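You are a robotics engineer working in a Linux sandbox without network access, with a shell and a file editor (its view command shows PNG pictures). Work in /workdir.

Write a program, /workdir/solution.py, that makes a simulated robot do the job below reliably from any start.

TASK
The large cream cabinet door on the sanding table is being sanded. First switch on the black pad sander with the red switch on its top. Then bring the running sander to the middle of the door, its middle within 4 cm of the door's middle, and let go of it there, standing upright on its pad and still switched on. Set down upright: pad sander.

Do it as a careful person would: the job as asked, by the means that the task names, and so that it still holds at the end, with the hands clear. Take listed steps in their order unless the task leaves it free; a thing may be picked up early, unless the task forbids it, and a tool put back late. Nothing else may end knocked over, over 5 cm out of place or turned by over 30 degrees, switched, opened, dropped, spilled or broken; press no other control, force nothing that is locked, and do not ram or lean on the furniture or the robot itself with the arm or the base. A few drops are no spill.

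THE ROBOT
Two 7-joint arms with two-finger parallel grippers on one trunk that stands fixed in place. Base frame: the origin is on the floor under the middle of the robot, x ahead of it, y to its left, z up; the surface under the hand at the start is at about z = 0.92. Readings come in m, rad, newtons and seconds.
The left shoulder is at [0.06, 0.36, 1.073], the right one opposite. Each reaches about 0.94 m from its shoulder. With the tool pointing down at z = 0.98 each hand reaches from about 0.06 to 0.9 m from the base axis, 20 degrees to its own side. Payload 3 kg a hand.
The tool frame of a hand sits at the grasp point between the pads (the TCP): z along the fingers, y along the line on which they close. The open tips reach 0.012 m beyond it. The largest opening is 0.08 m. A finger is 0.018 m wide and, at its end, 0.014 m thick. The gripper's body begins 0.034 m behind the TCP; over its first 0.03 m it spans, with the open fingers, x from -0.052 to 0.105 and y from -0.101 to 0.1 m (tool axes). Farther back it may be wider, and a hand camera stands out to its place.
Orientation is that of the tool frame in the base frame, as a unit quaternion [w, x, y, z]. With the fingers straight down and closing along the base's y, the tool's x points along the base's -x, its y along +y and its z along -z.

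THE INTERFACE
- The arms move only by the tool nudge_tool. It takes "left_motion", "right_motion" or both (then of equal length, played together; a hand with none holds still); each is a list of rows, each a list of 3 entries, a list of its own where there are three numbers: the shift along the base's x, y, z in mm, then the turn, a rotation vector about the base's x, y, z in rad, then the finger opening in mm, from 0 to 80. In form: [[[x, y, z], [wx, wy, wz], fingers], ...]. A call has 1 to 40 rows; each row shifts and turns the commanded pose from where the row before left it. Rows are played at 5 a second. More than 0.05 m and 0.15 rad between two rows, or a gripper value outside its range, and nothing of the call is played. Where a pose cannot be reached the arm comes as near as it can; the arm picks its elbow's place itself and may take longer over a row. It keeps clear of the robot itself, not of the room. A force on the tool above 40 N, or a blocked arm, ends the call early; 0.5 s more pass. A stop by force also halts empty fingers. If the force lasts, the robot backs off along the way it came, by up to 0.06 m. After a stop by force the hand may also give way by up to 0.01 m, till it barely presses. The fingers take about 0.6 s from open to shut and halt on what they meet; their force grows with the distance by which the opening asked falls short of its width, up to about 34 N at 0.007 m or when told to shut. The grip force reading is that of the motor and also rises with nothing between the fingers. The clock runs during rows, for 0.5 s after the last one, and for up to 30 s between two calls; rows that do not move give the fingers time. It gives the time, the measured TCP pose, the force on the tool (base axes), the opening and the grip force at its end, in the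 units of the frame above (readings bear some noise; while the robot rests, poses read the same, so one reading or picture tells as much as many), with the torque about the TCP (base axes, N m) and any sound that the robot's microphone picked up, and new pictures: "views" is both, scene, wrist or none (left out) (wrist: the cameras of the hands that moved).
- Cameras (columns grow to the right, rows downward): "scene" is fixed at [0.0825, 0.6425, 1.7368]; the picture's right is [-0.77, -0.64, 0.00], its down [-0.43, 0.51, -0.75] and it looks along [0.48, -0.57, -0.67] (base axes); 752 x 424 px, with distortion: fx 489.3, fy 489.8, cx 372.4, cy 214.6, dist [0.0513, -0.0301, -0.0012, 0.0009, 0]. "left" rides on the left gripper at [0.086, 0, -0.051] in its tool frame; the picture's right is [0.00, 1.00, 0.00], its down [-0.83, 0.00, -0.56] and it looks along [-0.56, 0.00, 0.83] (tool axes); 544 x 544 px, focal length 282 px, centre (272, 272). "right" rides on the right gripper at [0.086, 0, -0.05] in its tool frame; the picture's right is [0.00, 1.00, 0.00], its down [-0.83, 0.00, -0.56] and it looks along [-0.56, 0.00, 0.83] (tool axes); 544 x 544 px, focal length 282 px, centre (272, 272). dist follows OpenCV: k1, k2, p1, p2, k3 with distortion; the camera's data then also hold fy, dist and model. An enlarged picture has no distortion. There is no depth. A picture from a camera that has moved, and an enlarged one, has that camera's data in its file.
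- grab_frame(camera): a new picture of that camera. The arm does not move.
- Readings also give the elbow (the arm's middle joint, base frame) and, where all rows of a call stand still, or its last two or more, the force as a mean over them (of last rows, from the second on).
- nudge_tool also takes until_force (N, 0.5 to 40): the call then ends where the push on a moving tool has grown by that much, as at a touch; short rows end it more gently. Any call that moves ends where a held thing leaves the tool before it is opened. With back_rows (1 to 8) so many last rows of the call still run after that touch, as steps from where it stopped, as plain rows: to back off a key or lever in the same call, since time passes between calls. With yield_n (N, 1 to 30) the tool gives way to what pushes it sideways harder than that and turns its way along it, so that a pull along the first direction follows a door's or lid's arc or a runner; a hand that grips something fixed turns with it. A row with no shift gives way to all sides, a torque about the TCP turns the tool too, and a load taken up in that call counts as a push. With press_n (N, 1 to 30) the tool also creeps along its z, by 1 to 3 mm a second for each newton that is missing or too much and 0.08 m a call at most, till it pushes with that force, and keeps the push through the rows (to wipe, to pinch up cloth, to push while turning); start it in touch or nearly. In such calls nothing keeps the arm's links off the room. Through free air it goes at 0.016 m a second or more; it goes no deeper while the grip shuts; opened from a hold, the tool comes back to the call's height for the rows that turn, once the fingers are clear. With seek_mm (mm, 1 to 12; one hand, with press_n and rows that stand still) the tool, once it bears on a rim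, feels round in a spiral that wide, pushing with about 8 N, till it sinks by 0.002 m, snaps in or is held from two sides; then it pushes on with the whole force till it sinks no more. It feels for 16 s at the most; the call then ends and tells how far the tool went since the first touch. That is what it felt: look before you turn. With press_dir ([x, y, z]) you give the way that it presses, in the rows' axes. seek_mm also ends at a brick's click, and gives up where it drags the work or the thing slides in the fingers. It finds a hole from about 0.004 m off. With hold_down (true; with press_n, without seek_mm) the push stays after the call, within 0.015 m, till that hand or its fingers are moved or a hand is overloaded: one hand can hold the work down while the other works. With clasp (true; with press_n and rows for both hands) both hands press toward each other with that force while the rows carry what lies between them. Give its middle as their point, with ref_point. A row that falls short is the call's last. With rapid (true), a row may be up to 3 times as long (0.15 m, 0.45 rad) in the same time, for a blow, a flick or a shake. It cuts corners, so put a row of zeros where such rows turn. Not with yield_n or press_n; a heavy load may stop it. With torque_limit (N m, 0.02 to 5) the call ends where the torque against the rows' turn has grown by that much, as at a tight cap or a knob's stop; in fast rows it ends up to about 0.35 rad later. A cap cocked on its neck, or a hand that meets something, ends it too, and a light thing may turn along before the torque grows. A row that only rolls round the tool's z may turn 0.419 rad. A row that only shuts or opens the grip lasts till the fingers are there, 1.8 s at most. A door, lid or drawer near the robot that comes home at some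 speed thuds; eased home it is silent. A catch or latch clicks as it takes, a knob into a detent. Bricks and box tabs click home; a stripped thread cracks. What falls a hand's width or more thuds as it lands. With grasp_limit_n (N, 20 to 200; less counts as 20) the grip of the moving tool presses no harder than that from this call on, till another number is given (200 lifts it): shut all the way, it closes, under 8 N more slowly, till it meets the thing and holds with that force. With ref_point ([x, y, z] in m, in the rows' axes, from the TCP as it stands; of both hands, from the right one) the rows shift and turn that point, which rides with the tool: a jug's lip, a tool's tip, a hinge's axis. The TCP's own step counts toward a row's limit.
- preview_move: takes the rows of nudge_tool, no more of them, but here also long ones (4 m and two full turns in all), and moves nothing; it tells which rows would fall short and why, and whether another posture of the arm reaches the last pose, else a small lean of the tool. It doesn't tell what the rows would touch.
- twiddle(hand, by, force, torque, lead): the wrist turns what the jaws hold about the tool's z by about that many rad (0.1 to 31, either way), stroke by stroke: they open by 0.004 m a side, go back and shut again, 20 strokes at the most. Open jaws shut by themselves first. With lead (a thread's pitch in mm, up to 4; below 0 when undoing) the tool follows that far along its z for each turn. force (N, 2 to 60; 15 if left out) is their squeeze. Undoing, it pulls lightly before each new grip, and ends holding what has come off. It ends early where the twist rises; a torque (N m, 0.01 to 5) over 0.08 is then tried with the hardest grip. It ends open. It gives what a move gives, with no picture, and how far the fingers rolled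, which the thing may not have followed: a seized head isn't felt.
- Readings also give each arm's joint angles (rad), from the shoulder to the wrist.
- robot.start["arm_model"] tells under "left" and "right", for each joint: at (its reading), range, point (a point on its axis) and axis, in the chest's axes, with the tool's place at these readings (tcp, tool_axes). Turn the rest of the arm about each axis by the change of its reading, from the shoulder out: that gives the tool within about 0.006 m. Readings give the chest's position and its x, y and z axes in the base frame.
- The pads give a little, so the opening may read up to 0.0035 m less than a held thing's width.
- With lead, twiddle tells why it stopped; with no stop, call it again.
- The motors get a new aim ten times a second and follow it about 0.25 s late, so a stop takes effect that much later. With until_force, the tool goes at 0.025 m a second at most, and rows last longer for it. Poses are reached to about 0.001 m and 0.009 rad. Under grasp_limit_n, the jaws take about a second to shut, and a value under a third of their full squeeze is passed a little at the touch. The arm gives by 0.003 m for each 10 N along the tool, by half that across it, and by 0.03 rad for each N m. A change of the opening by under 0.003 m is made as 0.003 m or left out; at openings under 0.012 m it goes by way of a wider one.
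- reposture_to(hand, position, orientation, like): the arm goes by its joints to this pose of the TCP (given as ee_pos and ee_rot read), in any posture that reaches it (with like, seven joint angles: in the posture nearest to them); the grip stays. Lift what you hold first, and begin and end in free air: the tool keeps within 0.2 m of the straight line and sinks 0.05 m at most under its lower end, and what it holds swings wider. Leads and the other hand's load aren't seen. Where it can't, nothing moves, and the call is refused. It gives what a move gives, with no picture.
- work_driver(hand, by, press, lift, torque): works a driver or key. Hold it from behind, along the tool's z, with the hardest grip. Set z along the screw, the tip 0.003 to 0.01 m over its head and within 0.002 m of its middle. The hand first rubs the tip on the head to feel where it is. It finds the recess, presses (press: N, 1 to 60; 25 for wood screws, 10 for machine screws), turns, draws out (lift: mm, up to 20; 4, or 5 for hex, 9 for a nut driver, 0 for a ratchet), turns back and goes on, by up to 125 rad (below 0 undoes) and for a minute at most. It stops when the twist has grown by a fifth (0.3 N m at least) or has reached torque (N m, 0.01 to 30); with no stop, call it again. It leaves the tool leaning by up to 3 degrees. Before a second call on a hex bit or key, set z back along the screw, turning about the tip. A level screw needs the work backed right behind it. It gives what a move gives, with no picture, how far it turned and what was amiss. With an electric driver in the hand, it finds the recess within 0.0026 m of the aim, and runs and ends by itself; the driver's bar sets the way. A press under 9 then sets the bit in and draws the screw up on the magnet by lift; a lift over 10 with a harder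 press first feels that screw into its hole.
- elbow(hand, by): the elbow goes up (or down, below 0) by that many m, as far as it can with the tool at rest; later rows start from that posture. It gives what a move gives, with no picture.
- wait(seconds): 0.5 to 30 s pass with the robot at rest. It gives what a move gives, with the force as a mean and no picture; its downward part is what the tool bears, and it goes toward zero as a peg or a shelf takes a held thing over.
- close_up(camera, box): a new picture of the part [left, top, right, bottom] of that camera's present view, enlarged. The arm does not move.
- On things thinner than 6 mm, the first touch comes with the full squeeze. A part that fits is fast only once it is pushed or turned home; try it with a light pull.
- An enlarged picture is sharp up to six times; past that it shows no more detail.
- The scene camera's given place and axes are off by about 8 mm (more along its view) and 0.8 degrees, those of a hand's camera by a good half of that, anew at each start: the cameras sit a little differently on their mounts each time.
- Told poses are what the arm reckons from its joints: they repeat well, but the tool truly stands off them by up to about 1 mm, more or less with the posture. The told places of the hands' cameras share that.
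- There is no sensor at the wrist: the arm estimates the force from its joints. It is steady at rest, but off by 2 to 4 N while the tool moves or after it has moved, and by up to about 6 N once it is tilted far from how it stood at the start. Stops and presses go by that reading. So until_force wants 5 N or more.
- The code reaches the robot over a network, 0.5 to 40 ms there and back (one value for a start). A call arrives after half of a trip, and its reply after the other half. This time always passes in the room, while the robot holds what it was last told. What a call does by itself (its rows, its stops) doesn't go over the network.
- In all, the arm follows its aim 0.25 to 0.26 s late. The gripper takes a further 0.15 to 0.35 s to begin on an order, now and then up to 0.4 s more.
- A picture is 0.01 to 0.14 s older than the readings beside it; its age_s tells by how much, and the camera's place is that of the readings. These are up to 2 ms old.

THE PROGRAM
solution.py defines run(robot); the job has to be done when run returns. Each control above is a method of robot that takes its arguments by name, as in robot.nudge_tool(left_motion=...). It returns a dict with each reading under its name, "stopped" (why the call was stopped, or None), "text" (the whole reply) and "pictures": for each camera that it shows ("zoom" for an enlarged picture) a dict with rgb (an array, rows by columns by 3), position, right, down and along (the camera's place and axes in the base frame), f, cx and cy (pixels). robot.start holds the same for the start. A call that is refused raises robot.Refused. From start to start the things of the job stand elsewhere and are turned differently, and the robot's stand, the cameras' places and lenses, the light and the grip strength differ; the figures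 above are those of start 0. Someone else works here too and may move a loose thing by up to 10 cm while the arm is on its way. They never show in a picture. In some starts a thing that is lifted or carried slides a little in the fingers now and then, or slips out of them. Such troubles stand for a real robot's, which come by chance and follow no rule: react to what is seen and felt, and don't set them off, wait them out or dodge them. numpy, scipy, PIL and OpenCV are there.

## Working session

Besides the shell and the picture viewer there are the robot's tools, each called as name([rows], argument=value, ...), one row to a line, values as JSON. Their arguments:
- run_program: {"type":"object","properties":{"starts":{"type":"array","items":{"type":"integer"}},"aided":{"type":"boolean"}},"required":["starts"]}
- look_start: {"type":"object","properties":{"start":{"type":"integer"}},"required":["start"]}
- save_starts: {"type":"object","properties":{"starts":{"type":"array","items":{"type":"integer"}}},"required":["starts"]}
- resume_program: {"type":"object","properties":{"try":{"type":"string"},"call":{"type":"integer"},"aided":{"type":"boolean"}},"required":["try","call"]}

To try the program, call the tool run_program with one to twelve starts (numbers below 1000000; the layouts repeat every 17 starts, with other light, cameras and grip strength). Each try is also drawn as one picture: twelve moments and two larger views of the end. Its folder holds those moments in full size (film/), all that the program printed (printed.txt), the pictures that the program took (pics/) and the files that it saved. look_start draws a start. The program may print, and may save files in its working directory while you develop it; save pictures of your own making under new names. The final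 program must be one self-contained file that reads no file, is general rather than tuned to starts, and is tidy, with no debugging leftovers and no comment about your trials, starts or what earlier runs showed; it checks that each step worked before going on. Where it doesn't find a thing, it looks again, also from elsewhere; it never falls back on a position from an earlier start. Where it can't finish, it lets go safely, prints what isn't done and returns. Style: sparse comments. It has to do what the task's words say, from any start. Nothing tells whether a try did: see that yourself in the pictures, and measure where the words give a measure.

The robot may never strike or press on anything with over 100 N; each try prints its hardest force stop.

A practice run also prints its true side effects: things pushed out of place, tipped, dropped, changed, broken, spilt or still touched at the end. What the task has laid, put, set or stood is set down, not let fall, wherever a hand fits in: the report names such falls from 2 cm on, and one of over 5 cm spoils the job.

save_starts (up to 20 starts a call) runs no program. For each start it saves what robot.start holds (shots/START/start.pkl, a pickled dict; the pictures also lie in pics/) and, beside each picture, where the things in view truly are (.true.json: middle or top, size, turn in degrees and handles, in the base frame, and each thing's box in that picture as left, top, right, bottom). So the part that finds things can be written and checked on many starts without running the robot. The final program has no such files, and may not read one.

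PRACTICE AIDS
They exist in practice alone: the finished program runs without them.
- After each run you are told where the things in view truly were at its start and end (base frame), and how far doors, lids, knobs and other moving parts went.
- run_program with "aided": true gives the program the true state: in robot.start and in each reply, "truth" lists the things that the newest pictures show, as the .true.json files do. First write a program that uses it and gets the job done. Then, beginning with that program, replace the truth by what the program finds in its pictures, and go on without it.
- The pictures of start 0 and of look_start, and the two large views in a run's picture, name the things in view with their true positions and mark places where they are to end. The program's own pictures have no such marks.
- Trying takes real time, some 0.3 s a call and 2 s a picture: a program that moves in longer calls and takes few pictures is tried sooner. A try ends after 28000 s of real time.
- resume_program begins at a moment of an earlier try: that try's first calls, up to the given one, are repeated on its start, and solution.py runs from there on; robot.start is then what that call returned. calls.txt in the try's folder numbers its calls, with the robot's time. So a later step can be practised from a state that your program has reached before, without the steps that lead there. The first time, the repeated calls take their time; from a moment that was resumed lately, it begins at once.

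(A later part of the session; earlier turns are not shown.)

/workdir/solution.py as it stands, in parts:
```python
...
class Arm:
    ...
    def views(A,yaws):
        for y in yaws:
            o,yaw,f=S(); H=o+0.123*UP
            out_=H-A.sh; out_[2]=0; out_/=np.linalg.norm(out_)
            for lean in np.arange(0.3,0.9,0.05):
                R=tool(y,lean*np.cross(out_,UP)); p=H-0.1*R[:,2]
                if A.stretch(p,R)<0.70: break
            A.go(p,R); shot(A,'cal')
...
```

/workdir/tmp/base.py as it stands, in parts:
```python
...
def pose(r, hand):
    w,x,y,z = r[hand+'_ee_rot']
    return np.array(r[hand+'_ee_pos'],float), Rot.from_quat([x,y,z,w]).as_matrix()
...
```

run_program(starts=[4,5,1,7], aided=true)

```text
start 4: the program ran to its end; ended at 64 s after 45 calls; force stops 0; side effects: none; picture: runs/006_start4/film.png
truly, at the start (base frame, m): sander switch middle [0.72, 0.117, 1.062], slid to 0.0 (shut 0.0, open 0.01); pad sander middle [0.72, 0.127, 0.997], turned -90.0 degrees; large cabinet door middle [0.75, -0.119, 0.93], turned -90.0 degrees; sander battery middle [0.72, 0.175, 1.05], turned -90.0 degrees
truly, at the end (base frame, m): sander switch middle [0.75, -0.14, 1.062], slid to 0.01 (shut 0.0, open 0.01); pad sander middle [0.75, -0.12, 0.997], turned -90.0 degrees; large cabinet door middle [0.75, -0.119, 0.93], turned -90.0 degrees; sander battery middle [0.75, -0.072, 1.05], turned -90.0 degrees
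truly, parts that move: sander switch slides from 0 (shut) to 10 (open) mm: 0 at the start, 0 to 10 on the way, 10 at the end
 -0.5] 0.004 F [0.3, 1.0, -1.1] T [-0.08, 0.07, 0.14] w 0.0799 0.1 str 0.640 
left 27.8 [0.4  0.42 1.35] err [0.4 0.9 0.1] 0.012 F [0.4, -1.8, -0.2] T [0.12, 0.03, 0.2] w 0.0799 0.0 str 0.548 
right 30.7 [ 0.57  -0.119  1.4  ] err [-0.   0.3  0. ] 0.0 F [0.0, 0.6, 1.2] T [-0.03, 0.04, -0.04] w 0.0799 0.0 str 0.715 
right 33.5 [0.6959 0.0909 1.1545] err [-0.2 -0.1  0.1] 0.006 F [0.1, 2.6, 0.8] T [-0.28, 0.03, -0.05] w 0.0799 0.1 str 0.683 
right 35.7 [0.6959 0.0909 1.1545] err [ 0.  -0.3  0.9] 0.004 F [-0.5, 1.2, 1.0] T [-0.08, 0.0, -0.11] w 0.0799 0.1 str 0.683 
right 37.9 [0.6959 0.0909 1.1545] err [-0.2  0.1 -0.3] 0.005 F [1.2, 1.4, 0.8] T [-0.13, 0.11, -0.01] w 0.0799 0.1 str 0.683 
right 39.5 [0.72   0.0832 1.0907] err [ 0.7 -0.4  0.3] 0.008 F [-0.4, 0.1, 0.2] T [-0.05, 0.03, 0.0] w 0.0799 0.1 str 0.683 
right 43.5 [0.72  0.112 1.038] err [ 0.4  0.5 -0.2] 0.006 F [0.0, 0.6, 1.0] T [-0.1, 0.04, 0.04] w 0.0799 0.0 str 0.684 
right 45.3 [0.72  0.112 1.038] err [-0.5 -0.1  0.3] 0.002 F [-1.5, -0.2, 0.9] T [0.0, -0.08, -0.09] w 0.0726 35.4 str 0.684 
right 47.3 [0.72  0.112 1.054] err [ 0.3 -0.6 -0.9] 0.006 F [0.1, 0.9, -10.1] T [-0.22, 0.0, 0.01] w 0.0726 35.0 str 0.687 
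   CHANGE sander switch [0.72, 0.105, 1.062] [0.721, 0.104, 1.077] None None 0.01
   CHANGE pad sander [0.72, 0.125, 0.997] [0.721, 0.124, 1.012] -90.0 0 None
right 51.9 [ 0.75  -0.132  1.054] err [-0.6  0.8  1.1] 0.01 F [-0.5, 1.6, -7.7] T [-0.44, 0.04, -0.09] w 0.0726 34.8 str 0.633 
   CHANGE sander switch [0.721, 0.104, 1.077] [0.75, -0.139, 1.079] None None 0.01
   CHANGE pad sander [0.721, 0.124, 1.012] [0.75, -0.118, 1.014] -90.0 0 None
right 55.0 [ 0.75  -0.132  1.026] err [-0.6 -1.  12.5] 0.005 F [-0.6, 1.0, -7.0] T [-0.27, -0.01, -0.07] w 0.0726 34.7 str 0.627 stopped in row 12 (right hand): the force on the tool change
right 56.3 [ 0.7494 -0.133   1.0355] err [ 0.2 -0.2  2.8] 0.005 F [0.1, -1.4, 0.1] T [0.05, 0.23, -0.06] w 0.0726 35.1 str 0.628 
right 58.7 [ 0.7496 -0.1332  1.0383] err [-0.2  0.2  0.1] 0.003 F [0.3, 0.0, 0.6] T [-0.12, 0.05, -0.12] w 0.0799 0.1 str 0.629 
   CHANGE sander switch [0.75, -0.139, 1.079] [0.75, -0.14, 1.062] None None 0.01
   CHANGE pad sander [0.75, -0.118, 1.014] [0.75, -0.12, 0.997] -90.0 0 None
right 60.9 [ 0.7494 -0.1618  1.0911] err [-0.1  1.2 -2.8] 0.009 F [1.4, -1.3, 2.1] T [0.07, 0.23, 0.0] w 0.0799 0.1 str 0.638 
right 64.3 [ 0.57  -0.119  1.4  ] err [-0.3 -0.9  0.4] 0.009 F [-0.8, 1.4, 0.0] T [-0.04, -0.12, 0.02] w 0.0799 0.1 str 0.715

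start 5: the program ran to its end; ended at 63 s after 45 calls; force stops 0; side effects: none; picture: runs/006_start5/film.png
truly, at the start (base frame, m): sander switch middle [0.62, -0.024, 1.062], slid to 0.0 (shut 0.0, open 0.01); pad sander middle [0.62, -0.014, 0.997], turned -90.0 degrees; large cabinet door middle [0.65, -0.26, 0.93], turned -90.0 degrees; sander battery middle [0.62, 0.034, 1.05], turned -90.0 degrees
truly, at the end (base frame, m): sander switch middle [0.652, -0.28, 1.062], slid to 0.01 (shut 0.0, open 0.01); pad sander middle [0.652, -0.26, 0.997], turned -90.0 degrees; large cabinet door middle [0.65, -0.26, 0.93], turned -90.0 degrees; sander battery middle [0.652, -0.212, 1.05], turned -90.0 degrees
truly, parts that move: sander switch slides from 0 (shut) to 10 (open) mm: 0 at the start, 0 to 10 on the way, 10 at the end
[1.0, 0.9, 0.5] T [-0.01, 0.15, -0.17] w 0.0797 0.0 str 0.613 
left 26.7 [0.4  0.42 1.35] err [-0.4  0.5 -0.4] 0.006 F [0.5, 0.0, 0.0] T [-0.13, -0.01, -0.1] w 0.0797 0.1 str 0.548 
right 28.7 [ 0.47 -0.26  1.4 ] err [-0.1  0.1  0.2] 0.003 F [0.8, -0.9, -0.7] T [0.17, 0.03, 0.02] w 0.08 0.2 str 0.630 
right 31.4 [ 0.5945 -0.0469  1.1545] err [ 1.   0.2 -0.1] 0.002 F [-1.3, -1.2, 0.4] T [0.17, -0.26, 0.06] w 0.08 0.0 str 0.538 
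right 33.6 [ 0.5945 -0.0469  1.1545] err [ 0.2 -0.1 -0.5] 0.006 F [-1.8, -0.8, 0.9] T [0.23, -0.23, 0.05] w 0.08 0.0 str 0.538 
right 35.8 [ 0.5945 -0.0469  1.1545] err [-0.1 -0.2  0.2] 0.008 F [-1.9, -0.9, 0.5] T [0.18, -0.31, 0.06] w 0.08 0.1 str 0.538 
right 37.4 [ 0.62   -0.0568  1.0907] err [0.4 0.5 0.3] 0.005 F [-1.4, 0.8, 0.6] T [-0.08, -0.22, 0.1] w 0.08 0.1 str 0.541 
right 41.4 [ 0.62  -0.028  1.038] err [ 0.4  0.  -0.1] 0.006 F [-2.2, -0.5, 0.8] T [0.26, -0.36, 0.03] w 0.08 0.1 str 0.536 
right 43.2 [ 0.62  -0.028  1.038] err [ 0.2 -0.1  0. ] 0.004 F [0.5, -1.8, 0.4] T [0.08, -0.22, 0.07] w 0.0726 30.7 str 0.536 
right 45.4 [ 0.62  -0.028  1.054] err [ 0.   0.1 -0.3] 0.007 F [-2.1, -1.0, -9.3] T [-0.03, -0.24, 0.02] w 0.0726 31.0 str 0.540 
   CHANGE sander switch [0.621, -0.035, 1.062] [0.621, -0.035, 1.078] None None 0.01
   CHANGE pad sander [0.621, -0.015, 0.997] [0.62, -0.015, 1.013] -90.0 0 None
right 50.0 [ 0.65  -0.273  1.054] err [0.6 0.2 0.1] 0.002 F [-2.5, 0.5, -10.0] T [0.0, -0.3, 0.02] w 0.0726 31.3 str 0.527 
   CHANGE sander switch [0.621, -0.035, 1.078] [0.651, -0.28, 1.079] None None 0.01
   CHANGE pad sander [0.62, -0.015, 1.013] [0.651, -0.26, 1.014] -90.0 0 None
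right 52.7 [ 0.65  -0.273  1.026] err [ 0.5  0.4 12.1] 0.004 F [-2.2, 0.2, -9.1] T [-0.11, -0.24, 0.12] w 0.0726 30.9 str 0.519 stopped in row 11 (right hand): the force on the tool change
right 54.0 [ 0.6505 -0.2726  1.0351] err [ 0.3 -0.5  3. ] 0.005 F [-1.6, 0.6, 0.3] T [-0.04, -0.17, 0.09] w 0.0726 30.7 str 0.522 
right 57.0 [ 0.6508 -0.2731  1.0381] err [-0.1  0.4  0. ] 0.003 F [-1.7, 1.0, 1.0] T [-0.08, -0.26, 0.03] w 0.08 0.1 str 0.523 
   CHANGE sander switch [0.651, -0.28, 1.079] [0.652, -0.28, 1.062] None None 0.01
   CHANGE pad sander [0.651, -0.26, 1.014] [0.652, -0.26, 0.997] -90.0 0 None
right 59.2 [ 0.6507 -0.3015  1.0908] err [ 0.1 -0.2 -3.1] 0.004 F [-2.4, -0.2, -0.4] T [0.13, -0.3, -0.04] w 0.08 0.0 str 0.542 
right 62.6 [ 0.47 -0.26  1.4 ] err [-0.2  0.4 -0.3] 0.01 F [0.0, -0.3, 0.2] T [0.11, 0.03, 0.06] w 0.08 0.1 str 0.630

start 1: the program ran to its end; ended at 63 s after 45 calls; force stops 0; side effects: none; picture: runs/006_start1/film.png
truly, at the start (base frame, m): sander switch middle [0.5, 0.186, 1.062], slid to 0.0 (shut 0.0, open 0.01); pad sander middle [0.5, 0.196, 0.997], turned -90.0 degrees; large cabinet door middle [0.53, -0.05, 0.93], turned -90.0 degrees; sander battery middle [0.5, 0.244, 1.05], turned -90.0 degrees
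truly, at the end (base frame, m): sander switch middle [0.531, -0.07, 1.062], slid to 0.01 (shut 0.0, open 0.01); pad sander middle [0.531, -0.05, 0.997], turned -90.0 degrees; large cabinet door middle [0.53, -0.05, 0.93], turned -90.0 degrees; sander battery middle [0.531, -0.002, 1.05], turned -90.0 degrees
truly, parts that move: sander switch slides from 0 (shut) to 10 (open) mm: 0 at the start, 0 to 10 on the way, 10 at the end
.1938] err [0.2 0.  0. ] 0.005 F [-0.7, 1.9, -1.4] T [-0.2, -0.04, 0.02] w 0.0796 0.0 str 0.457 
left 27.2 [0.4  0.42 1.35] err [0.4 0.5 0.3] 0.002 F [1.4, 0.3, -1.6] T [-0.01, 0.06, 0.08] w 0.0796 0.1 str 0.548 
right 30.1 [ 0.35 -0.05  1.4 ] err [-0.6  0.5 -0.6] 0.002 F [0.5, -1.2, 1.5] T [-0.07, -0.1, -0.06] w 0.08 0.0 str 0.631 
right 32.9 [0.4813 0.1551 1.1545] err [0.3 0.1 0.1] 0.003 F [-1.5, 1.0, 0.3] T [-0.43, -0.19, -0.21] w 0.08 0.1 str 0.579 
right 35.0 [0.4813 0.1551 1.1545] err [ 0.4 -0.3  0.6] 0.004 F [1.6, -0.4, 1.4] T [-0.29, 0.06, 0.07] w 0.08 0.2 str 0.579 
right 37.2 [0.4813 0.1551 1.1545] err [-0.2 -0.4 -0.7] 0.003 F [2.4, 0.0, 1.1] T [-0.5, 0.26, 0.12] w 0.08 0.1 str 0.579 
right 38.5 [0.5    0.1532 1.0907] err [0.  0.2 0. ] 0.004 F [0.6, 1.2, -0.7] T [-0.74, -0.06, -0.1] w 0.08 0.1 str 0.548 
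right 42.3 [0.5   0.182 1.038] err [ 0.4 -0.5  0.3] 0.008 F [1.2, 1.0, 1.8] T [-0.65, 0.03, 0.01] w 0.08 0.0 str 0.554 
right 44.1 [0.5   0.182 1.038] err [-1.   0.6  0.4] 0.007 F [-0.6, 1.7, 1.5] T [-0.59, -0.16, -0.09] w 0.0726 41.9 str 0.554 
right 46.0 [0.5   0.182 1.054] err [ 0.4 -0.7 -0.2] 0.007 F [3.3, 1.0, -8.5] T [-0.67, 0.21, 0.13] w 0.0726 41.6 str 0.558 
   CHANGE sander switch [0.5, 0.175, 1.062] [0.502, 0.174, 1.078] None None 0.01
   CHANGE pad sander [0.5, 0.195, 0.997] [0.502, 0.194, 1.013] -89.0 0 None
right 50.6 [ 0.53  -0.063  1.054] err [-0.3  0.  -0.2] 0.004 F [0.2, 0.1, -7.9] T [-0.87, -0.02, -0.03] w 0.0726 42.0 str 0.448 
   CHANGE sander switch [0.502, 0.174, 1.078] [0.531, -0.07, 1.078] None None 0.01
   CHANGE pad sander [0.502, 0.194, 1.013] [0.53, -0.05, 1.013] -90.0 0 None
right 53.3 [ 0.53  -0.063  1.026] err [-0.1 -0.2 12.6] 0.005 F [0.9, -0.6, -5.9] T [-0.52, -0.16, 0.08] w 0.0726 41.3 str 0.439 stopped in row 11 (right hand): the force on the tool change
right 54.6 [ 0.5299 -0.0632  1.0356] err [-0.3 -0.3  2.9] 0.005 F [2.2, 1.4, -0.5] T [-0.23, -0.29, -0.03] w 0.0726 41.7 str 0.442 
right 57.4 [ 0.5296 -0.0635  1.0385] err [-0.1  0.3  0.3] 0.007 F [1.6, -0.7, -0.4] T [-0.47, -0.04, 0.13] w 0.08 0.0 str 0.441 
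   CHANGE sander switch [0.531, -0.07, 1.078] [0.531, -0.07, 1.062] None None 0.01
   CHANGE pad sander [0.53, -0.05, 1.013] [0.531, -0.05, 0.997] -90.0 0 None
right 59.5 [ 0.5295 -0.092   1.0915] err [-0.3  0.3 -3.3] 0.004 F [1.6, 1.3, 1.1] T [-0.59, -0.12, 0.19] w 0.08 0.0 str 0.451 
right 62.9 [ 0.35 -0.05  1.4 ] err [ 0.1 -0.3 -0.3] 0.007 F [1.0, 0.6, -0.8] T [-0.22, 0.07, 0.05] w 0.08 0.0 str 0.631

start 7: the program ran to its end; ended at 64 s after 45 calls; force stops 0; side effects: none; picture: runs/006_start7/film.png
truly, at the start (base frame, m): sander switch middle [0.62, 0.046, 1.062], slid to 0.0 (shut 0.0, open 0.01); pad sander middle [0.62, 0.056, 0.997], turned -90.0 degrees; large cabinet door middle [0.65, -0.19, 0.93], turned -90.0 degrees; sander battery middle [0.62, 0.104, 1.05], turned -90.0 degrees
truly, at the end (base frame, m): sander switch middle [0.652, -0.21, 1.062], slid to 0.01 (shut 0.0, open 0.01); pad sander middle [0.652, -0.19, 0.997], turned -90.0 degrees; large cabinet door middle [0.65, -0.19, 0.93], turned -90.0 degrees; sander battery middle [0.652, -0.142, 1.05], turned -90.0 degrees
truly, parts that move: sander switch slides from 0 (shut) to 10 (open) mm: 0 at the start, 0 to 10 on the way, 10 at the end
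948] err [0.  0.2 0.1] 0.003 F [-0.1, -0.4, -0.3] T [0.17, -0.21, -0.16] w 0.08 0.1 str 0.584 
left 27.2 [0.4  0.42 1.35] err [-0.5 -0.2  0. ] 0.006 F [-1.2, 0.8, -0.8] T [0.19, -0.18, -0.23] w 0.08 0.1 str 0.548 
right 29.7 [ 0.47 -0.19  1.4 ] err [-0.3  0.5 -0.1] 0.002 F [-0.3, -2.0, -0.5] T [0.27, -0.07, 0.06] w 0.08 0.0 str 0.642 
right 32.5 [0.5959 0.0209 1.1545] err [-0.6 -0.3  0.1] 0.004 F [0.1, -0.8, 0.5] T [0.06, -0.05, 0.2] w 0.08 0.1 str 0.571 
right 34.7 [0.5959 0.0209 1.1545] err [ 0.6 -0.5  0.9] 0.005 F [-0.9, 0.1, 0.7] T [0.18, -0.09, 0.0] w 0.08 0.0 str 0.571 
right 36.9 [0.5959 0.0209 1.1545] err [-0.1  0.  -0.2] 0.005 F [0.7, -0.4, -0.1] T [0.07, -0.08, 0.14] w 0.08 0.0 str 0.571 
right 38.5 [0.62   0.0132 1.0907] err [-0.1 -0.2 -0.4] 0.004 F [0.0, 0.6, -0.6] T [0.01, 0.05, 0.04] w 0.08 0.0 str 0.567 
right 42.3 [0.62  0.042 1.038] err [-0.4  0.3  0.3] 0.004 F [0.0, -0.8, -0.4] T [0.14, -0.04, 0.05] w 0.08 0.1 str 0.565 
right 44.1 [0.62  0.042 1.038] err [-0.1 -0.1  0.2] 0.006 F [0.0, -0.5, -0.3] T [0.05, -0.11, 0.0] w 0.0725 30.0 str 0.565 
right 46.1 [0.62  0.042 1.054] err [ 1.  -0.3  0. ] 0.006 F [0.1, 0.1, -9.3] T [-0.01, 0.01, 0.07] w 0.0727 30.1 str 0.569 
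   CHANGE sander switch [0.621, 0.035, 1.062] [0.622, 0.035, 1.078] None None 0.01
   CHANGE pad sander [0.621, 0.055, 0.997] [0.622, 0.055, 1.014] -89.0 0 None
right 50.7 [ 0.65  -0.203  1.054] err [-0.9 -0.1 -0.8] 0.005 F [0.7, 0.7, -9.8] T [-0.07, 0.1, 0.1] w 0.0727 30.1 str 0.529 
   CHANGE sander switch [0.622, 0.035, 1.078] [0.65, -0.21, 1.078] None None 0.01
   CHANGE pad sander [0.622, 0.055, 1.014] [0.65, -0.19, 1.013] -90.0 0 None
right 53.6 [ 0.65  -0.203  1.026] err [ 0.3  0.1 12.1] 0.007 F [0.0, 0.4, -8.6] T [0.18, -0.09, 0.03] w 0.0727 30.2 str 0.521 stopped in row 11 (right hand): the force on the tool change
right 54.9 [ 0.6503 -0.2029  1.0351] err [-0.1 -0.5  2.9] 0.003 F [-3.2, 1.1, -1.0] T [0.22, -0.31, 0.16] w 0.0725 30.2 str 0.524 
right 57.9 [ 0.6502 -0.2034  1.038 ] err [ 0.4 -0.4  0. ] 0.001 F [-1.1, -0.3, -0.6] T [0.17, -0.13, -0.02] w 0.08 0.1 str 0.524 
   CHANGE sander switch [0.65, -0.21, 1.078] [0.652, -0.21, 1.062] None None 0.01
   CHANGE pad sander [0.65, -0.19, 1.013] [0.652, -0.19, 0.997] -90.0 0 None
right 60.1 [ 0.6506 -0.2326  1.0907] err [-0.6  0.7 -2.7] 0.008 F [0.7, -0.7, 0.0] T [0.26, 0.04, 0.02] w 0.08 0.0 str 0.539 
right 63.5 [ 0.47 -0.19  1.4 ] err [ 0.5 -0.3 -0.5] 0.006 F [-1.2, -1.0, 0.2] T [0.22, -0.1, 0.03] w 0.08 0.0 str 0.642
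```

```bash
cd /workdir; grep -h touch runs/006*/printed.txt; cat > tmp/fitmodel.py <<'EOF'
import pickle,glob,numpy as np,cv2,sys
from scipy.optimize import least_squares
from scipy.spatial.transform import Rotation as Rot
from scipy.ndimage import map_coordinates
from PIL import Image
def rot(v): return Rot.from_rotvec(v).as_matrix()
def ring(x,z,a,b,n,k=32):
    t=np.linspace(0,2*np.pi,k,endpoint=False); c,s=np.cos(t),np.sin(t)
    return np.c_[x+a*np.sign(c)*abs(c)**(2/n), b*np.sign(s)*abs(s)**(2/n), np.full(k,z)]
def solid(x,*rings): return np.vstack([ring(x,*r) for r in rings])/1000
names='padL padW padH plL plW plH baseR baseZ waistR w0 w1 h0z h0 h1z h1 h2z h2 h3z h3 h4 n batL batW batC armW armZ portX portZ portR hb'.split()
q0=np.array([55,40,12,52,37,26,36,42,30,60,85,96,35,104,37,114,35,120,28,14,2.6,25,31,3,27,86,-85,48,11,1.0])
def model(q):
    Q=dict(zip(names,q)); globals().update(Q)
    t=np.linspace(0,2*np.pi,16,endpoint=False)
    port=np.vstack([np.c_[np.full(16,x),portR*np.cos(t),z+portR*np.sin(t)] for x,z in((-30,portZ-5),(portX,portZ))])/1000
    return [solid(0,(1,padL,padW,25),(padH,padL,padW,25)),
      solid(0,(padH,plL,plW,12),(plH,plL,plW,12)),
      solid(0,(plH,baseR,baseR,2.4),(baseZ,baseR,baseR,2.4),(w0,waistR,waistR,2.4)),
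      solid(0,(w0,waistR,waistR,2.4),(w1,waistR,waistR,2.4)),
      solid(0,(w1,waistR,waistR,2.4),*[(z,r,r*hb,n) for z,r in((h0z,h0),(h1z,h1),(h2z,h2),(h3z,h3),(123,h4))]),
      solid(-65,(97,batL-1,batW-1,16),(100,batL,batW,16),(131-batC,batL,batW,16),(131,batL-batC,batW-batC,16)),
      solid(-57,(armZ,32,armW,12),(97,32,armW,12)), port]
def project(pic,mount,X):
    C=np.stack([pic['right'],pic['down'],pic['along']],1)
    d=((X-pic['position'])@C-mount[:3])@rot(mount[3:])
    return d[:,:2]/d[:,2:]*pic['f']+[pic['cx'],pic['cy']]
def place(pose,X): return X@rot([0,0,pose[3]]).T+pose[:3]
def outline(pic,mount,pose,parts):
    uv=[project(pic,mount,place(pose,p)) for p in parts]
    idx=[cv2.convexHull(u.astype(np.float32),returnPoints=False)[:,0] for u in uv]
    cover=np.zeros((544,544),np.uint8)
    for u,i in zip(uv,idx): cv2.fillConvexPoly(cover,np.round(u[i]*16).astype(np.int32),1,shift=4)
    off=np.cumsum([0]+[len(p) for p in parts]); out=[]
    for k,(u,i) in enumerate(zip(uv,idx)):
        i=np.r_[i,i[0]]; seg=np.diff(u[i],axis=0); ln=np.linalg.norm(seg,axis=1); cum=np.r_[0,np.cumsum(ln)]
        for s in np.arange(0,cum[-1],3.0):
            j=np.searchsorted(cum,s,side='right')-1; a=(s-cum[j])/ln[j]
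            n=np.array([seg[j,1],-seg[j,0]])/ln[j]; p=u[i[j]]+a*seg[j]
            c=np.round(p+2.5*n).astype(int)
            if c.min()<10 or c.max()>533 or cover[c[1],c[0]]: continue
            if c[1]>355 and (c[0]<175 or c[0]>365): continue
            out.append((off[k]+i[j],off[k]+i[j+1],a,*n))
    return np.array(out)
def pts(V,o): return V[o[:,0].astype(int)]*(1-o[:,2:3])+V[o[:,1].astype(int)]*o[:,2:3]
def edges(pic,mount,pose,parts,rng):
    o=outline(pic,mount,pose,parts); V=np.vstack(parts); p=project(pic,mount,place(pose,pts(V,o))); n=o[:,3:]
    g=cv2.GaussianBlur(pic['rgb'][...,1].astype(np.float32),(0,0),0.8)
    s=np.arange(-rng,rng+.01,.25); q=p[:,None]+s[None,:,None]*n[:,None]
    f=lambda q: map_coordinates(g,[q[...,1]-.5,q[...,0]-.5],order=1,mode='nearest')
    gr=f(q+n[:,None])-f(q-n[:,None]); b=gr.argmax(1); ok=(gr.max(1)>20)&(b>0)&(b<len(s)-1)
    return o[ok],q[np.arange(len(b)),b][ok]
if __name__=='__main__':
    groups=[]
    for f in sorted(glob.glob('runs/006*/views.pkl')):
        v=pickle.load(open(f,'rb'))
        for hand in('left','right'):
            vs=[x for x in v if x[1]==hand and x[0] in('cal','hover')]
            t=vs[0][3]['pad sander']; c=np.array(t['centre'])+[0,-.017,0]; c[2]=.936
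            groups.append(([x[2] for x in vs],np.r_[c,-np.pi/2]))
    v=[p for t,p in pickle.load(open('runs/002_start3/views.pkl','rb')) if t not in('dz',)]
    groups.append((v,np.r_[.62,.181,.936,-np.pi/2]))
    x=np.r_[q0,np.zeros(10*len(groups))]; N=len(q0)
    for rng in(12,8,5,3,3):
        parts=model(x[:N]); obs=[]
        for g,(pics,p0) in enumerate(groups):
            y=x[N+10*g:N+10*g+10]/1000
            obs.append([edges(p,y[:6],p0+y[6:],parts,rng) for p in pics])
        def res(x):
            V=np.vstack(model(x[:N])); r=[(x[:N]-q0)/np.where(q0<4,.3,2)*.5]
            for g,(pics,p0) in enumerate(groups):
                y=x[N+10*g:N+10*g+10]/1000
                r.append(y/[.004,.004,.004,.008,.008,.008,.0003,.0003,.0003,.01])
                for p,(o,e) in zip(pics,obs[g]): r.append(((project(p,y[:6],place(p0+y[6:],pts(V,o)))-e)*o[:,3:]).sum(1)*.5)
            return np.concatenate(r)
        s=least_squares(res,x,loss='soft_l1',f_scale=.5,max_nfev=6); x=s.x; print(rng,np.median(abs(s.fun))*2,len(s.fun))
    print({k:round(float(a),2) for k,a in zip(names,x[:N])}); np.set_printoptions(suppress=True,linewidth=200); print(x[N:].reshape(-1,10).round(1))
    ims=[]; parts=model(x[:N])
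    for g,k in[(0,0),(0,3),(1,0),(1,3),(3,1),(8,3),(8,5),(4,1)]:
        pics,p0=groups[g]; y=x[N+10*g:N+10*g+10]/1000; p=pics[k]
        o=outline(p,y[:6],p0+y[6:],parts); u=project(p,y[:6],place(p0+y[6:],pts(np.vstack(parts),o)))
        im=cv2.resize(p['rgb'],None,fx=2,fy=2,interpolation=cv2.INTER_CUBIC)
        for a in u: cv2.circle(im,tuple((a*2).astype(int)),1,(0,255,0),-1)
        c=np.clip(((u.min(0)+u.max(0))).astype(int)-240,0,608); ims.append(im[c[1]:c[1]+480,c[0]:c[0]+480])
    Image.fromarray(np.vstack([np.hstack(ims[:4]),np.hstack(ims[4:])])).save('tmp/z.png')
EOF
time python3 tmp/fitmodel.py
```

```text
touch 0.13439999999999996
touch 0.13549999999999984
touch 0.1350999999999999
touch 0.13519999999999988
12 1.0958542732760508 10248
8 0.5596757064359063 10297
5 0.46917090608355105 10470
3 0.3876225602188965 10366
3 0.37676633465507703 10459
{'padL': 56.04, 'padW': 40.02, 'padH': 10.69, 'plL': 54.13, 'plW': 37.92, 'plH': 19.2, 'baseR': 36.94, 'baseZ': 40.45, 'waistR': 30.67, 'w0': 58.79, 'w1': 87.49, 'h0z': 99.38, 'h0': 35.64, 'h1z': 104.01, 'h1': 35.97, 'h2z': 114.22, 'h2': 33.56, 'h3z': 118.35, 'h3': 29.46, 'h4': 13.43, 'n': 2.64, 'batL': 24.71, 'batW': 30.76, 'batC': 3.68, 'armW': 26.68, 'armZ': 86.53, 'portX': -82.91, 'portZ': 44.91, 'portR': 11.84, 'hb': 1.02}
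[[ -2.4  -2.8  -1.4  -7.6   7.2 -17.3   0.3   0.6   0.2   6.2]
 [  1.3   1.1   7.1  -3.4   1.8  -0.7  -0.4   1.8   0.    1.1]
 [ -0.    1.1  -3.6   0.5  -1.7  -7.4   1.1   0.3   0.7  13. ]
 [ -7.    5.    2.1   4.    5.1   6.5   1.5  -0.3   0.1  -0.6]
 [ -2.3  -2.4  13.  -14.7   2.4  -3.1  -0.3  -0.6  -0.1   5.2]
 [ -3.1  -4.5   2.    1.9   3.3   1.4   1.3   0.1  -0.    1.7]
 [ -4.5  -2.   -1.8  -7.7  10.6  -3.5   1.3   1.2  -0.1  15.1]
 [  2.6  -1.1  -1.8   0.6   5.5   8.   -0.7   2.1   0.1  -1.2]
 [  2.9  -2.1   5.4  -1.3  -3.1  -3.   -0.2   1.    1.   -6.8]]
real	0m22.123s
user	0m26.644s
sys	0m0.356s
```

View /workdir/tmp/z.png

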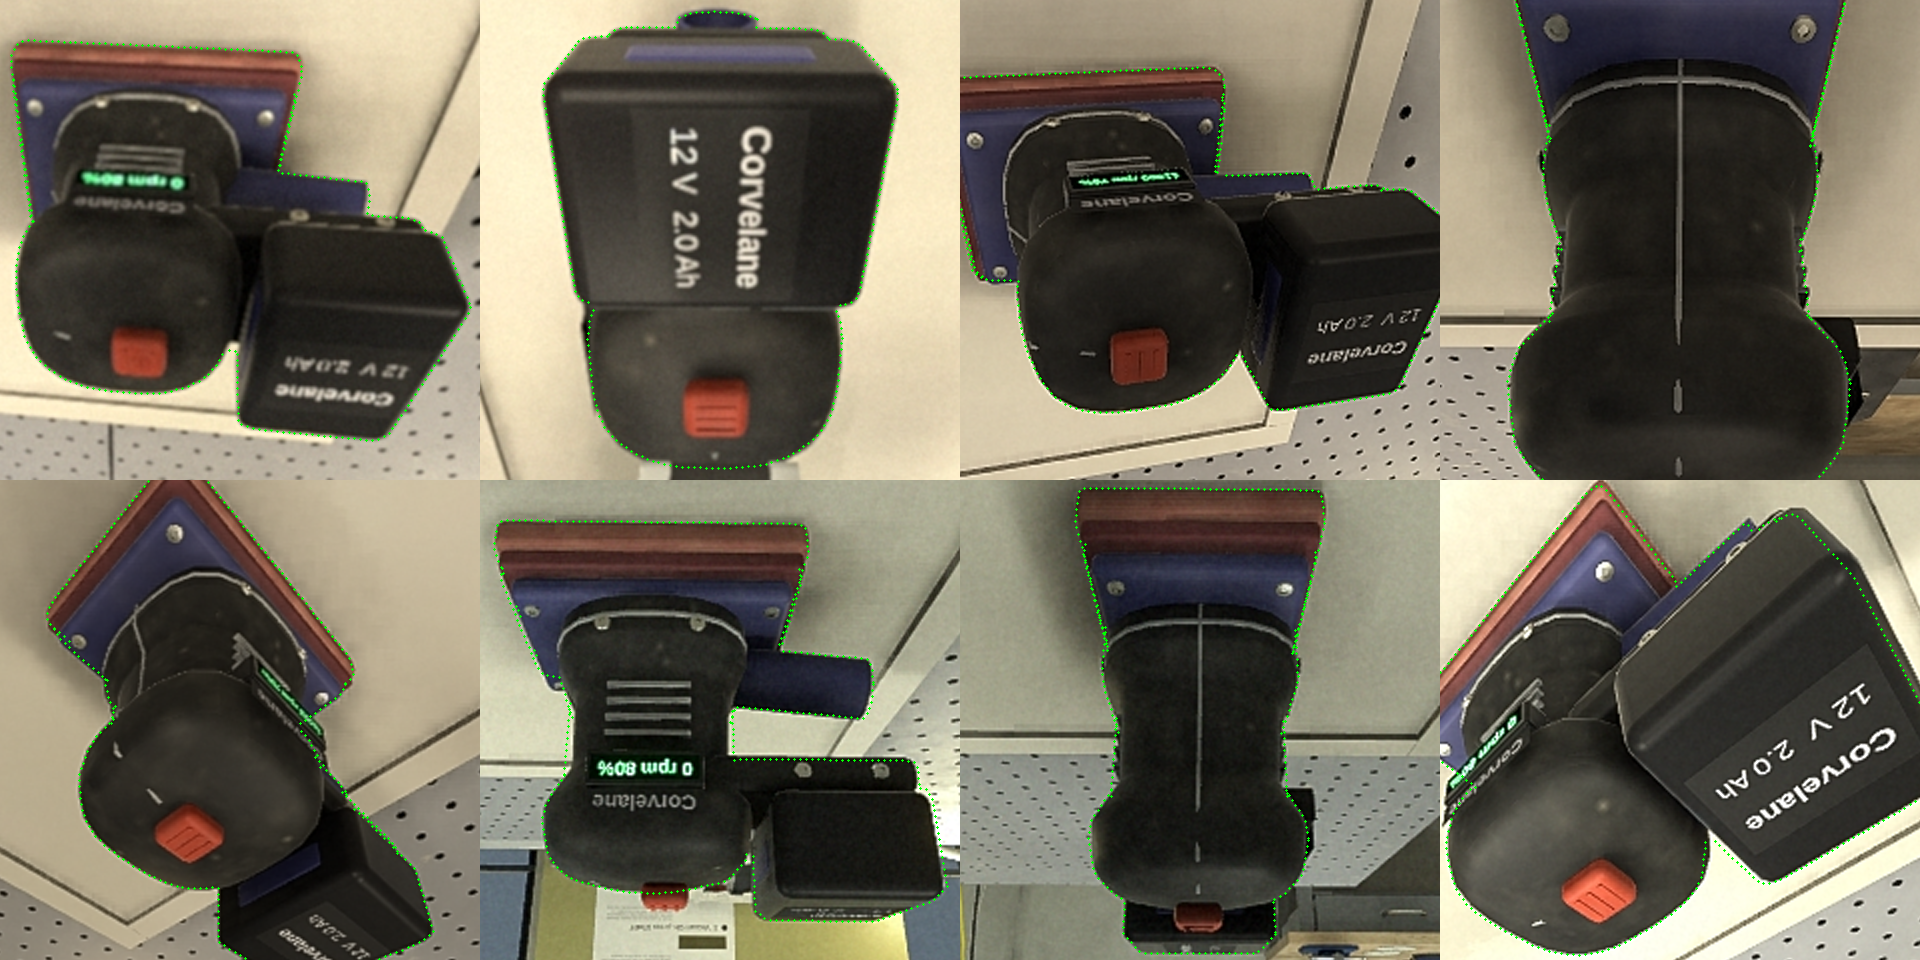

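```bash
cd /workdir; mkdir -p src; cat > src/a_vision.py <<'EOF'
"""Switch the pad sander on, then stand it, running, in the middle of the cabinet door."""
from dataclasses import dataclass

import cv2
import numpy as np
from scipy.ndimage import map_coordinates
from scipy.optimize import least_squares
from scipy.spatial.transform import Rotation

UP = np.array([0.0, 0.0, 1.0])
TABLE_Z = 0.92
DOOR_SIZE = np.array([0.735, 0.362])
DOOR_TOP_Z = TABLE_Z + 0.021
PANEL_Z = TABLE_Z + 0.016

# Sander frame: origin on top of the head, x the way the switch slides on, z up.
SANDER_HEIGHT = 0.123
SANDER_MIDDLE = np.array([-0.017, 0.0, -0.062])
SWITCH_OFF = np.array([-0.007, 0.0, 0.0035])
SWITCH_TRAVEL = 0.010
SWITCH_WIDTH = 0.017


class Trouble(Exception):
    """The job cannot be carried on."""


def rot(vector):
    return Rotation.from_rotvec(vector).as_matrix()


def wrap(angle):
    return (angle + np.pi) % (2 * np.pi) - np.pi


# ---------------------------------------------------------------- cameras

class View:
    """A hand camera's picture, with the camera's pose corrected by its mounting error."""

    def __init__(self, picture, mount):
        self.picture = picture
        self.rgb = picture["rgb"]
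        self.f = picture["f"]
        self.centre = np.array([picture["cx"], picture["cy"]]) - 0.5
        told = np.column_stack([picture[k] for k in ("right", "down", "along")])
        self.position = np.array(picture["position"]) + told @ mount[:3]
        self.axes = told @ rot(mount[3:])

    def project(self, points):
        local = (points - self.position) @ self.axes
        return self.f * local[..., :2] / np.maximum(local[..., 2:], 1e-3) + self.centre

    def ray(self, pixel):
        return self.axes @ np.append((pixel - self.centre) / self.f, 1.0)

    def clear(self, pixels):
        """Which pixels lie inside the picture and away from the open fingers."""
        u, v = np.moveaxis((pixels - self.centre) / self.f, -1, 0)
        inside = np.all((pixels > 4) & (pixels < np.array(self.rgb.shape[1::-1]) - 5), axis=-1)
        return inside & ((v < 0.3) | ((abs(u) < 0.33) & (v < 0.7)))


def sample(image, pixels):
    return map_coordinates(image, [pixels[..., 1], pixels[..., 0]], order=1, mode="nearest")


# ---------------------------------------------------------------- the sander

def solid(x, squareness, *levels):
    """A convex part, from levels of (height over the pad's sole, half length, half width) in mm."""
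    t = np.linspace(0, 2 * np.pi, 32, endpoint=False)
    u, v = (np.sign(w) * abs(w) ** (2 / squareness) for w in (np.cos(t), np.sin(t)))
    points = np.vstack([np.column_stack([x + a * u, b * v, z + 0 * t]) for z, a, b in levels])
    return points / 1000 - SANDER_HEIGHT * UP


SANDER_PARTS = [
    solid(0, 25, (1, 56, 40), (11, 56, 40)),                                       # pad
    solid(0, 12, (11, 54, 38), (19, 54, 38)),                                      # plate
    solid(0, 2.4, (19, 37, 37), (40, 37, 37), (59, 30.5, 30.5)),                   # skirt
    solid(0, 2.5, (59, 30.5, 30.5), (87, 30.5, 30.5)),                             # waist
    solid(0, 2.6, (87, 30.5, 30.5), (99, 35.6, 36.3), (104, 36, 36.7),
          (114, 33.6, 34.2), (118.5, 29.5, 30), (123, 13.5, 13.5)),                # head
    solid(-65, 16, (97, 24, 30), (100, 25, 31), (127, 25, 31), (131, 21, 27)),     # battery
    solid(-57, 12, (86.5, 32, 26.7), (97, 32, 26.7)),                              # battery shoe
    solid(-56, 12, (32, 26, 4), (39, 27, 11), (48, 27, 11), (55, 27, 4)),          # dust port
]


def place(pose, points):
    """Sander frame to base frame; a pose is x, y, z, yaw and a tilt about the base's x and y."""
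    return points @ (rot([pose[4], pose[5], 0]) @ rot(pose[3] * UP)).T + pose[:3]


@dataclass
class Sighting:
    view: View
    pose: np.ndarray
    points: np.ndarray      # outline points of the model
    normals: np.ndarray     # their outward directions in the picture
    edges: np.ndarray       # the picture's edges that were matched to them
    match: float            # share of the outline that lies on an edge
    slide: float = 0.0      # how far the switch stands from off

    def at(self, point):
        return place(self.pose, np.array(point, float))

    @property
    def head(self):
        return self.pose[:3]

    @property
    def yaw(self):
        return self.pose[3]

    @property
    def tilt(self):
        return np.hypot(*self.pose[4:])

    @property
    def switched_on(self):
        return self.slide > 0.8 * SWITCH_TRAVEL


def silhouette(view, pose):
    """The model's mask in the picture, and the hull of each part as points and pixels."""
    mask = np.zeros(view.rgb.shape[:2], np.uint8)
    hulls = []
    for part in SANDER_PARTS:
        pixels = np.clip(view.project(place(pose, part)), -4000, 4000)
        order = cv2.convexHull(pixels.astype(np.float32), returnPoints=False)[:, 0]
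        cv2.fillConvexPoly(mask, np.round(16 * pixels[order]).astype(np.int32), 1, shift=4)
        order = np.append(order, order[0])
        hulls.append((part[order], pixels[order]))
    return mask, hulls


def outline(view, pose):
    mask, hulls = silhouette(view, pose)
    points, normals = [], []
    for corners, pixels in hulls:
        sides = np.diff(pixels, axis=0)
        lengths = np.linalg.norm(sides, axis=1)
        run = np.append(0, np.cumsum(lengths))
        along = np.arange(0, run[-1], 2.5)
        i = np.searchsorted(run, along, side="right") - 1
        share = ((along - run[i]) / lengths[i])[:, None]
        points.append(corners[i] + share * (corners[i + 1] - corners[i]))
        normals.append(sides[i, ::-1] * [1, -1] / lengths[i, None])
    points, normals = np.vstack(points), np.vstack(normals)
    outside = view.project(place(pose, points)) + 2.5 * normals
    keep = view.clear(outside) & (sample(mask.astype(np.float32), outside) < 0.2)
    return points[keep], normals[keep]


def edge_gaps(view, pose, points, normals, edges):
    return np.sum((view.project(place(pose, points)) - edges) * normals, axis=1)


def fit_outline(view, green, pose):
    """Pulls the model's outline onto the dark-to-bright edges near it."""
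    pixels_per_m = view.f / np.linalg.norm(pose[:3] - view.position)
    start, slack = pose, np.array([0.02, 0.02, 0.01, 0.3, 0.02, 0.02])
    for reach in (0.012, 0.009, 0.006, 0.004, 0.003, 0.002):
        points, normals = outline(view, pose)
        steps = np.arange(-2 - reach * pixels_per_m, 2 + reach * pixels_per_m, 0.25)
        across = normals[:, None]
        probes = view.project(place(pose, points))[:, None] + steps[:, None] * across
        inner, outer = sample(green, probes - across), sample(green, probes + across)
        rise = (outer - inner) * (sample(green, probes - 3 * across) < 0.6 * outer)
        found = rise.max(axis=1, initial=0) > 15
        if found.sum() < 30:
            return None
        edges = probes[np.arange(len(probes)), rise.argmax(axis=1)]
        pairs = points[found], normals[found], edges[found]
        pose = least_squares(lambda p: np.append(edge_gaps(view, p, *pairs), (p - start) / slack),
                             pose, x_scale=slack, loss="soft_l1", max_nfev=12).x
    good = abs(edge_gaps(view, pose, *pairs)) < 1 + 0.0005 * pixels_per_m
    return Sighting(view, pose, *(a[good] for a in pairs), good.sum() / len(found))


def switch_candidates(view):
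    """Red spots of the switch's size on a dark ground, as (pixel, place), the likeliest first."""
    rgb = cv2.GaussianBlur(view.rgb, (0, 0), 0.7).astype(np.float32)
    redness = rgb[..., 0] - rgb[..., 1:].max(axis=2)
    mask = (redness > 0.38 * rgb[..., 0]) & (redness > 25)
    count, _, stats, middles = cv2.connectedComponentsWithStats(mask.astype(np.uint8))
    turn = np.linspace(0, 2 * np.pi, 24, endpoint=False)
    circle = np.column_stack([np.cos(turn), np.sin(turn)])
    spots = []
    for pixel, area in zip(middles[1:], stats[1:, cv2.CC_STAT_AREA]):
        ray = view.ray(pixel)
        if ray[2] > -0.1 or area < 12:
            continue
        depth = (PANEL_Z + SANDER_HEIGHT + SWITCH_OFF[2] - view.position[2]) / ray[2]
        size = view.f * SWITCH_WIDTH / depth
        ground = np.median(sample(rgb[..., 1], pixel + 0.95 * size * circle))
        darkness = ground / sample(rgb[..., 0], pixel[None])[0]
        if 0.55 < np.sqrt(area) / size < 1.6 and darkness < 0.7:
            spots.append((darkness, pixel, view.position + depth * ray))
    return [spot[1:] for spot in sorted(spots, key=lambda spot: spot[0])]


def find_sander(view):
    """The sander standing on its pad, or None."""
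    green = cv2.GaussianBlur(view.rgb[..., 1].astype(np.float32), (0, 0), 0.8)
    dark = np.where(green < 0.5 * np.percentile(green, 75), 1, -2)
    for pixel, spot in switch_candidates(view)[:3]:
        guesses = [np.array([*(spot - SWITCH_OFF[2] * UP), yaw, 0, 0])
                   for yaw in np.linspace(-np.pi, np.pi, 36, endpoint=False)]
        guesses.sort(key=lambda pose: -dark[silhouette(view, pose)[0] > 0].sum())
        best = None
        for guess in guesses[:4]:
            seen = fit_outline(view, green, guess)
            if seen and (best is None or seen.match > best.match):
                best = seen
            if best and best.match > 0.85:
                break
        if best is None or best.match < 0.6:
            continue
        off, ray = best.at(SWITCH_OFF), view.ray(pixel)
        shift = view.position + ray * (off[2] - view.position[2]) / ray[2] - off
        best.slide, aside, _ = rot(-best.yaw * UP) @ shift
        if abs(aside) < 0.006 and abs(best.slide - SWITCH_TRAVEL / 2) < 0.015:
            return best
    return None


def solve_mount(sightings):
    """The mounting error that lets all sightings agree on one pose, and their worst misfit."""
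    slack = np.array([0.005, 0.005, 0.008, 0.008, 0.008, 0.008, 0.1, 0.1, 0.1, 1, 0.01, 0.01])
    start = np.concatenate([np.zeros(6), sightings[-1].pose[:4], np.zeros(2)])

    def gaps(x):
        return [edge_gaps(View(s.view.picture, x[:6]), x[6:], s.points, s.normals, s.edges)
                for s in sightings]

    x = least_squares(lambda x: np.concatenate([0.2 * g for g in gaps(x)] + [(x - start) / slack]),
                      start, x_scale=slack).x
    return x[:6], max(np.sqrt(np.mean(g ** 2)) for g in gaps(x))


EOF
cat > tmp/testv.py <<'EOF'
import sys,glob,pickle,json,time; sys.path.insert(0,'src')
from a_vision import *
np.set_printoptions(suppress=True,linewidth=200,precision=1)
def tr(t):
    y=np.radians(t['yaw']); return np.array([t['centre'][0]+.017*np.cos(y),t['centre'][1]+.017*np.sin(y),t['foot_top_z'][1],y,0,0])
def show(tag,s,t):
    if s is None: print(tag,None); return
    print(tag,(s.pose-t)[:3]*1000,np.degrees(s.pose-t)[3:],'m %.2f slide %.1f n %d'%(s.match,s.slide*1000,len(s.points)))
if sys.argv[1]=='s':
  E=[]
  for d in sorted(glob.glob('shots/*')):
    st=pickle.load(open(d+'/start.pkl','rb'))
    for h in('left','right'):
        T={t['name']:t for t in json.load(open(f'{d}/pics/000_left.true.json'))['things']}
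        s=find_sander(View(st['pictures'][h],np.zeros(6)))
        if s is None or s.match<.8: show(d+h,s,tr(T['pad sander']))
        if s: E.append(np.r_[(s.pose-tr(T['pad sander']))[:3]*1000,np.degrees(s.pose-tr(T['pad sander']))[3:],s.match*100,s.slide*1000])
  E=np.array(E); print(len(E),E.mean(0),E.std(0),E.min(0),E.max(0),sep='\n')
else:
  for f in sorted(glob.glob('runs/006*/views.pkl')):
    v=pickle.load(open(f,'rb'))
    for hand in('left','right'):
        t0=time.time()
        S=[find_sander(View(x[2],np.zeros(6))) for x in v if x[1]==hand and x[0]=='cal']
        m,mis=solve_mount([s for s in S if s]); print(f,hand,m*1000,round(mis,2),[s and round(s.match,2) for s in S],round(time.time()-t0,1))
        for x in v:
            if x[1]==hand and x[0] in('hover','after','door'): show('   '+x[0],find_sander(View(x[2],m)),tr(x[3]['pad sander']))
EOF
time python3 tmp/testv.py s; python3 tmp/testv.py r
```

```text
shots/6right [ 6.6 -2.7 -9. ] [-0.   0.7 -1.5] m 0.75 slide -0.4 n 131
shots/7right [ 1.6 -0.4 -6.6] [-0.7  0.1 -2. ] m 0.79 slide 0.0 n 128
34
[ 3.   0.5 -1.7 -0.2  0.  -0.4 90.2  0.7]
[5.7 3.8 5.4 0.5 0.3 1.  6.  0.5]
[ -8.   -7.6 -14.2  -1.1  -1.   -4.6  75.3  -0.4]
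[17.3  9.5  9.3  1.6  0.8  1.1 98.7  2. ]
runs/006_start1/views.pkl left [-3.  -2.1 -3.8 -1.4 -2.6  0.3] 1.45 [np.float64(0.96), np.float64(0.86), np.float64(0.89)] 0.3
   hover [-2.5  1.6  1.5] [-0.8  0.7  0.5] m 0.85 slide 0.5 n 236
   after [-2.7  2.5  2.2] [-1.2 -0.1 -0.6] m 0.77 slide 10.7 n 261
runs/006_start1/views.pkl right [1.1 2.3 4.3 1.3 8.2 0.6] 1.28 [np.float64(0.95), np.float64(0.79), np.float64(0.8)] 0.7
   door [-3.4  5.6  1.4] [ 0.3  0.4 -0. ] m 0.90 slide 10.7 n 148
   hover [-1.3 -1.8  2.8] [0.4 4.3 0.1] m 0.66 slide 12.9 n 309
   after None
   door [-1.5  4.  -1.8] [0.8 0.5 0.4] m 1.00 slide 10.5 n 141
runs/006_start4/views.pkl left [-1.6 -1.4 -2.3  1.9 -3.4 -0.2] 1.28 [np.float64(0.97), np.float64(0.86), np.float64(0.86)] 0.3
   hover [-1.1  1.1 -3.4] [0.2 0.9 0.2] m 0.81 slide 0.9 n 224
   after [-0.7 -1.6 -3.9] [0.5 0.2 0. ] m 0.80 slide 8.4 n 246
runs/006_start4/views.pkl right [-5.7  2.6  3.8  2.3  2.4  1.9] 1.11 [np.float64(0.95), np.float64(0.83), np.float64(0.75)] 0.6
   door [ 1.5  0.1 -3.3] [-0.  -0.1 -0.5] m 0.91 slide 10.2 n 150
   hover [-0.  -0.5 -3. ] [-0.5  0.4 -0.6] m 0.73 slide 7.3 n 347
   after [ 0.1 -0.5 -3. ] [-0.7  0.5 -0.6] m 0.86 slide 8.0 n 407
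   door [ 3.6 -1.3 -5.3] [ 0.1 -0.   0. ] m 0.99 slide 10.9 n 138
runs/006_start5/views.pkl left [  2.3   4.5   0.7 -31.5 -29.4 -14.7] 3.34 [np.float64(0.95), np.float64(0.87), np.float64(0.72)] 0.6
   hover [-0.1  1.8 16.4] [-0.5 -1.1  2. ] m 0.80 slide 0.1 n 271
   after [-0.1  1.5 16.6] [-0.7 -1.7  1.5] m 0.88 slide 10.2 n 312
runs/006_start5/views.pkl right [-2.  -1.8 -3.6 -1.4 -0.6 -0.6] 0.93 [np.float64(0.95), np.float64(0.77), np.float64(0.85)] 0.6
   door [2.4 2.5 3.9] [-0.4 -0.1 -1.1] m 0.91 slide 10.7 n 147
   hover [1.2 0.7 5.4] [0.5 2.1 0.2] m 0.60 slide 12.9 n 267
   after None
   door [3.8 0.2 1.6] [-0.3  0.1  0.2] m 0.98 slide 10.8 n 135
runs/006_start7/views.pkl left [-2.5 -1.5 -1.8 -5.2  1.3  2.2] 0.88 [np.float64(0.96), np.float64(0.86), np.float64(0.83)] 0.7
   hover [ 1.5  0.4 -0.5] [0.1 0.5 0.5] m 0.86 slide 0.7 n 235
   after [ 1.4 -1.9 -1.4] [0.3 0.2 0.3] m 0.82 slide 8.5 n 278
runs/006_start7/views.pkl right [ 3.2 -1.1 -2.8  4.4  9.7  2.3] 1.21 [np.float64(0.97), np.float64(0.81), np.float64(0.87)] 0.8
   door [-3.1  7.6 -3.4] [ 0.2  0.2 -0.5] m 0.93 slide 10.6 n 149
   hover [-2.6  0.1  0.1] [ 0.   0.2 -0.6] m 0.81 slide 5.3 n 365
   after None
   door [ 0.6  3.8 -6.3] [0.7 0.3 0.3] m 0.97 slide 10.6 n 132
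real	0m5.527s
user	0m5.369s
sys	0m0.243s
```

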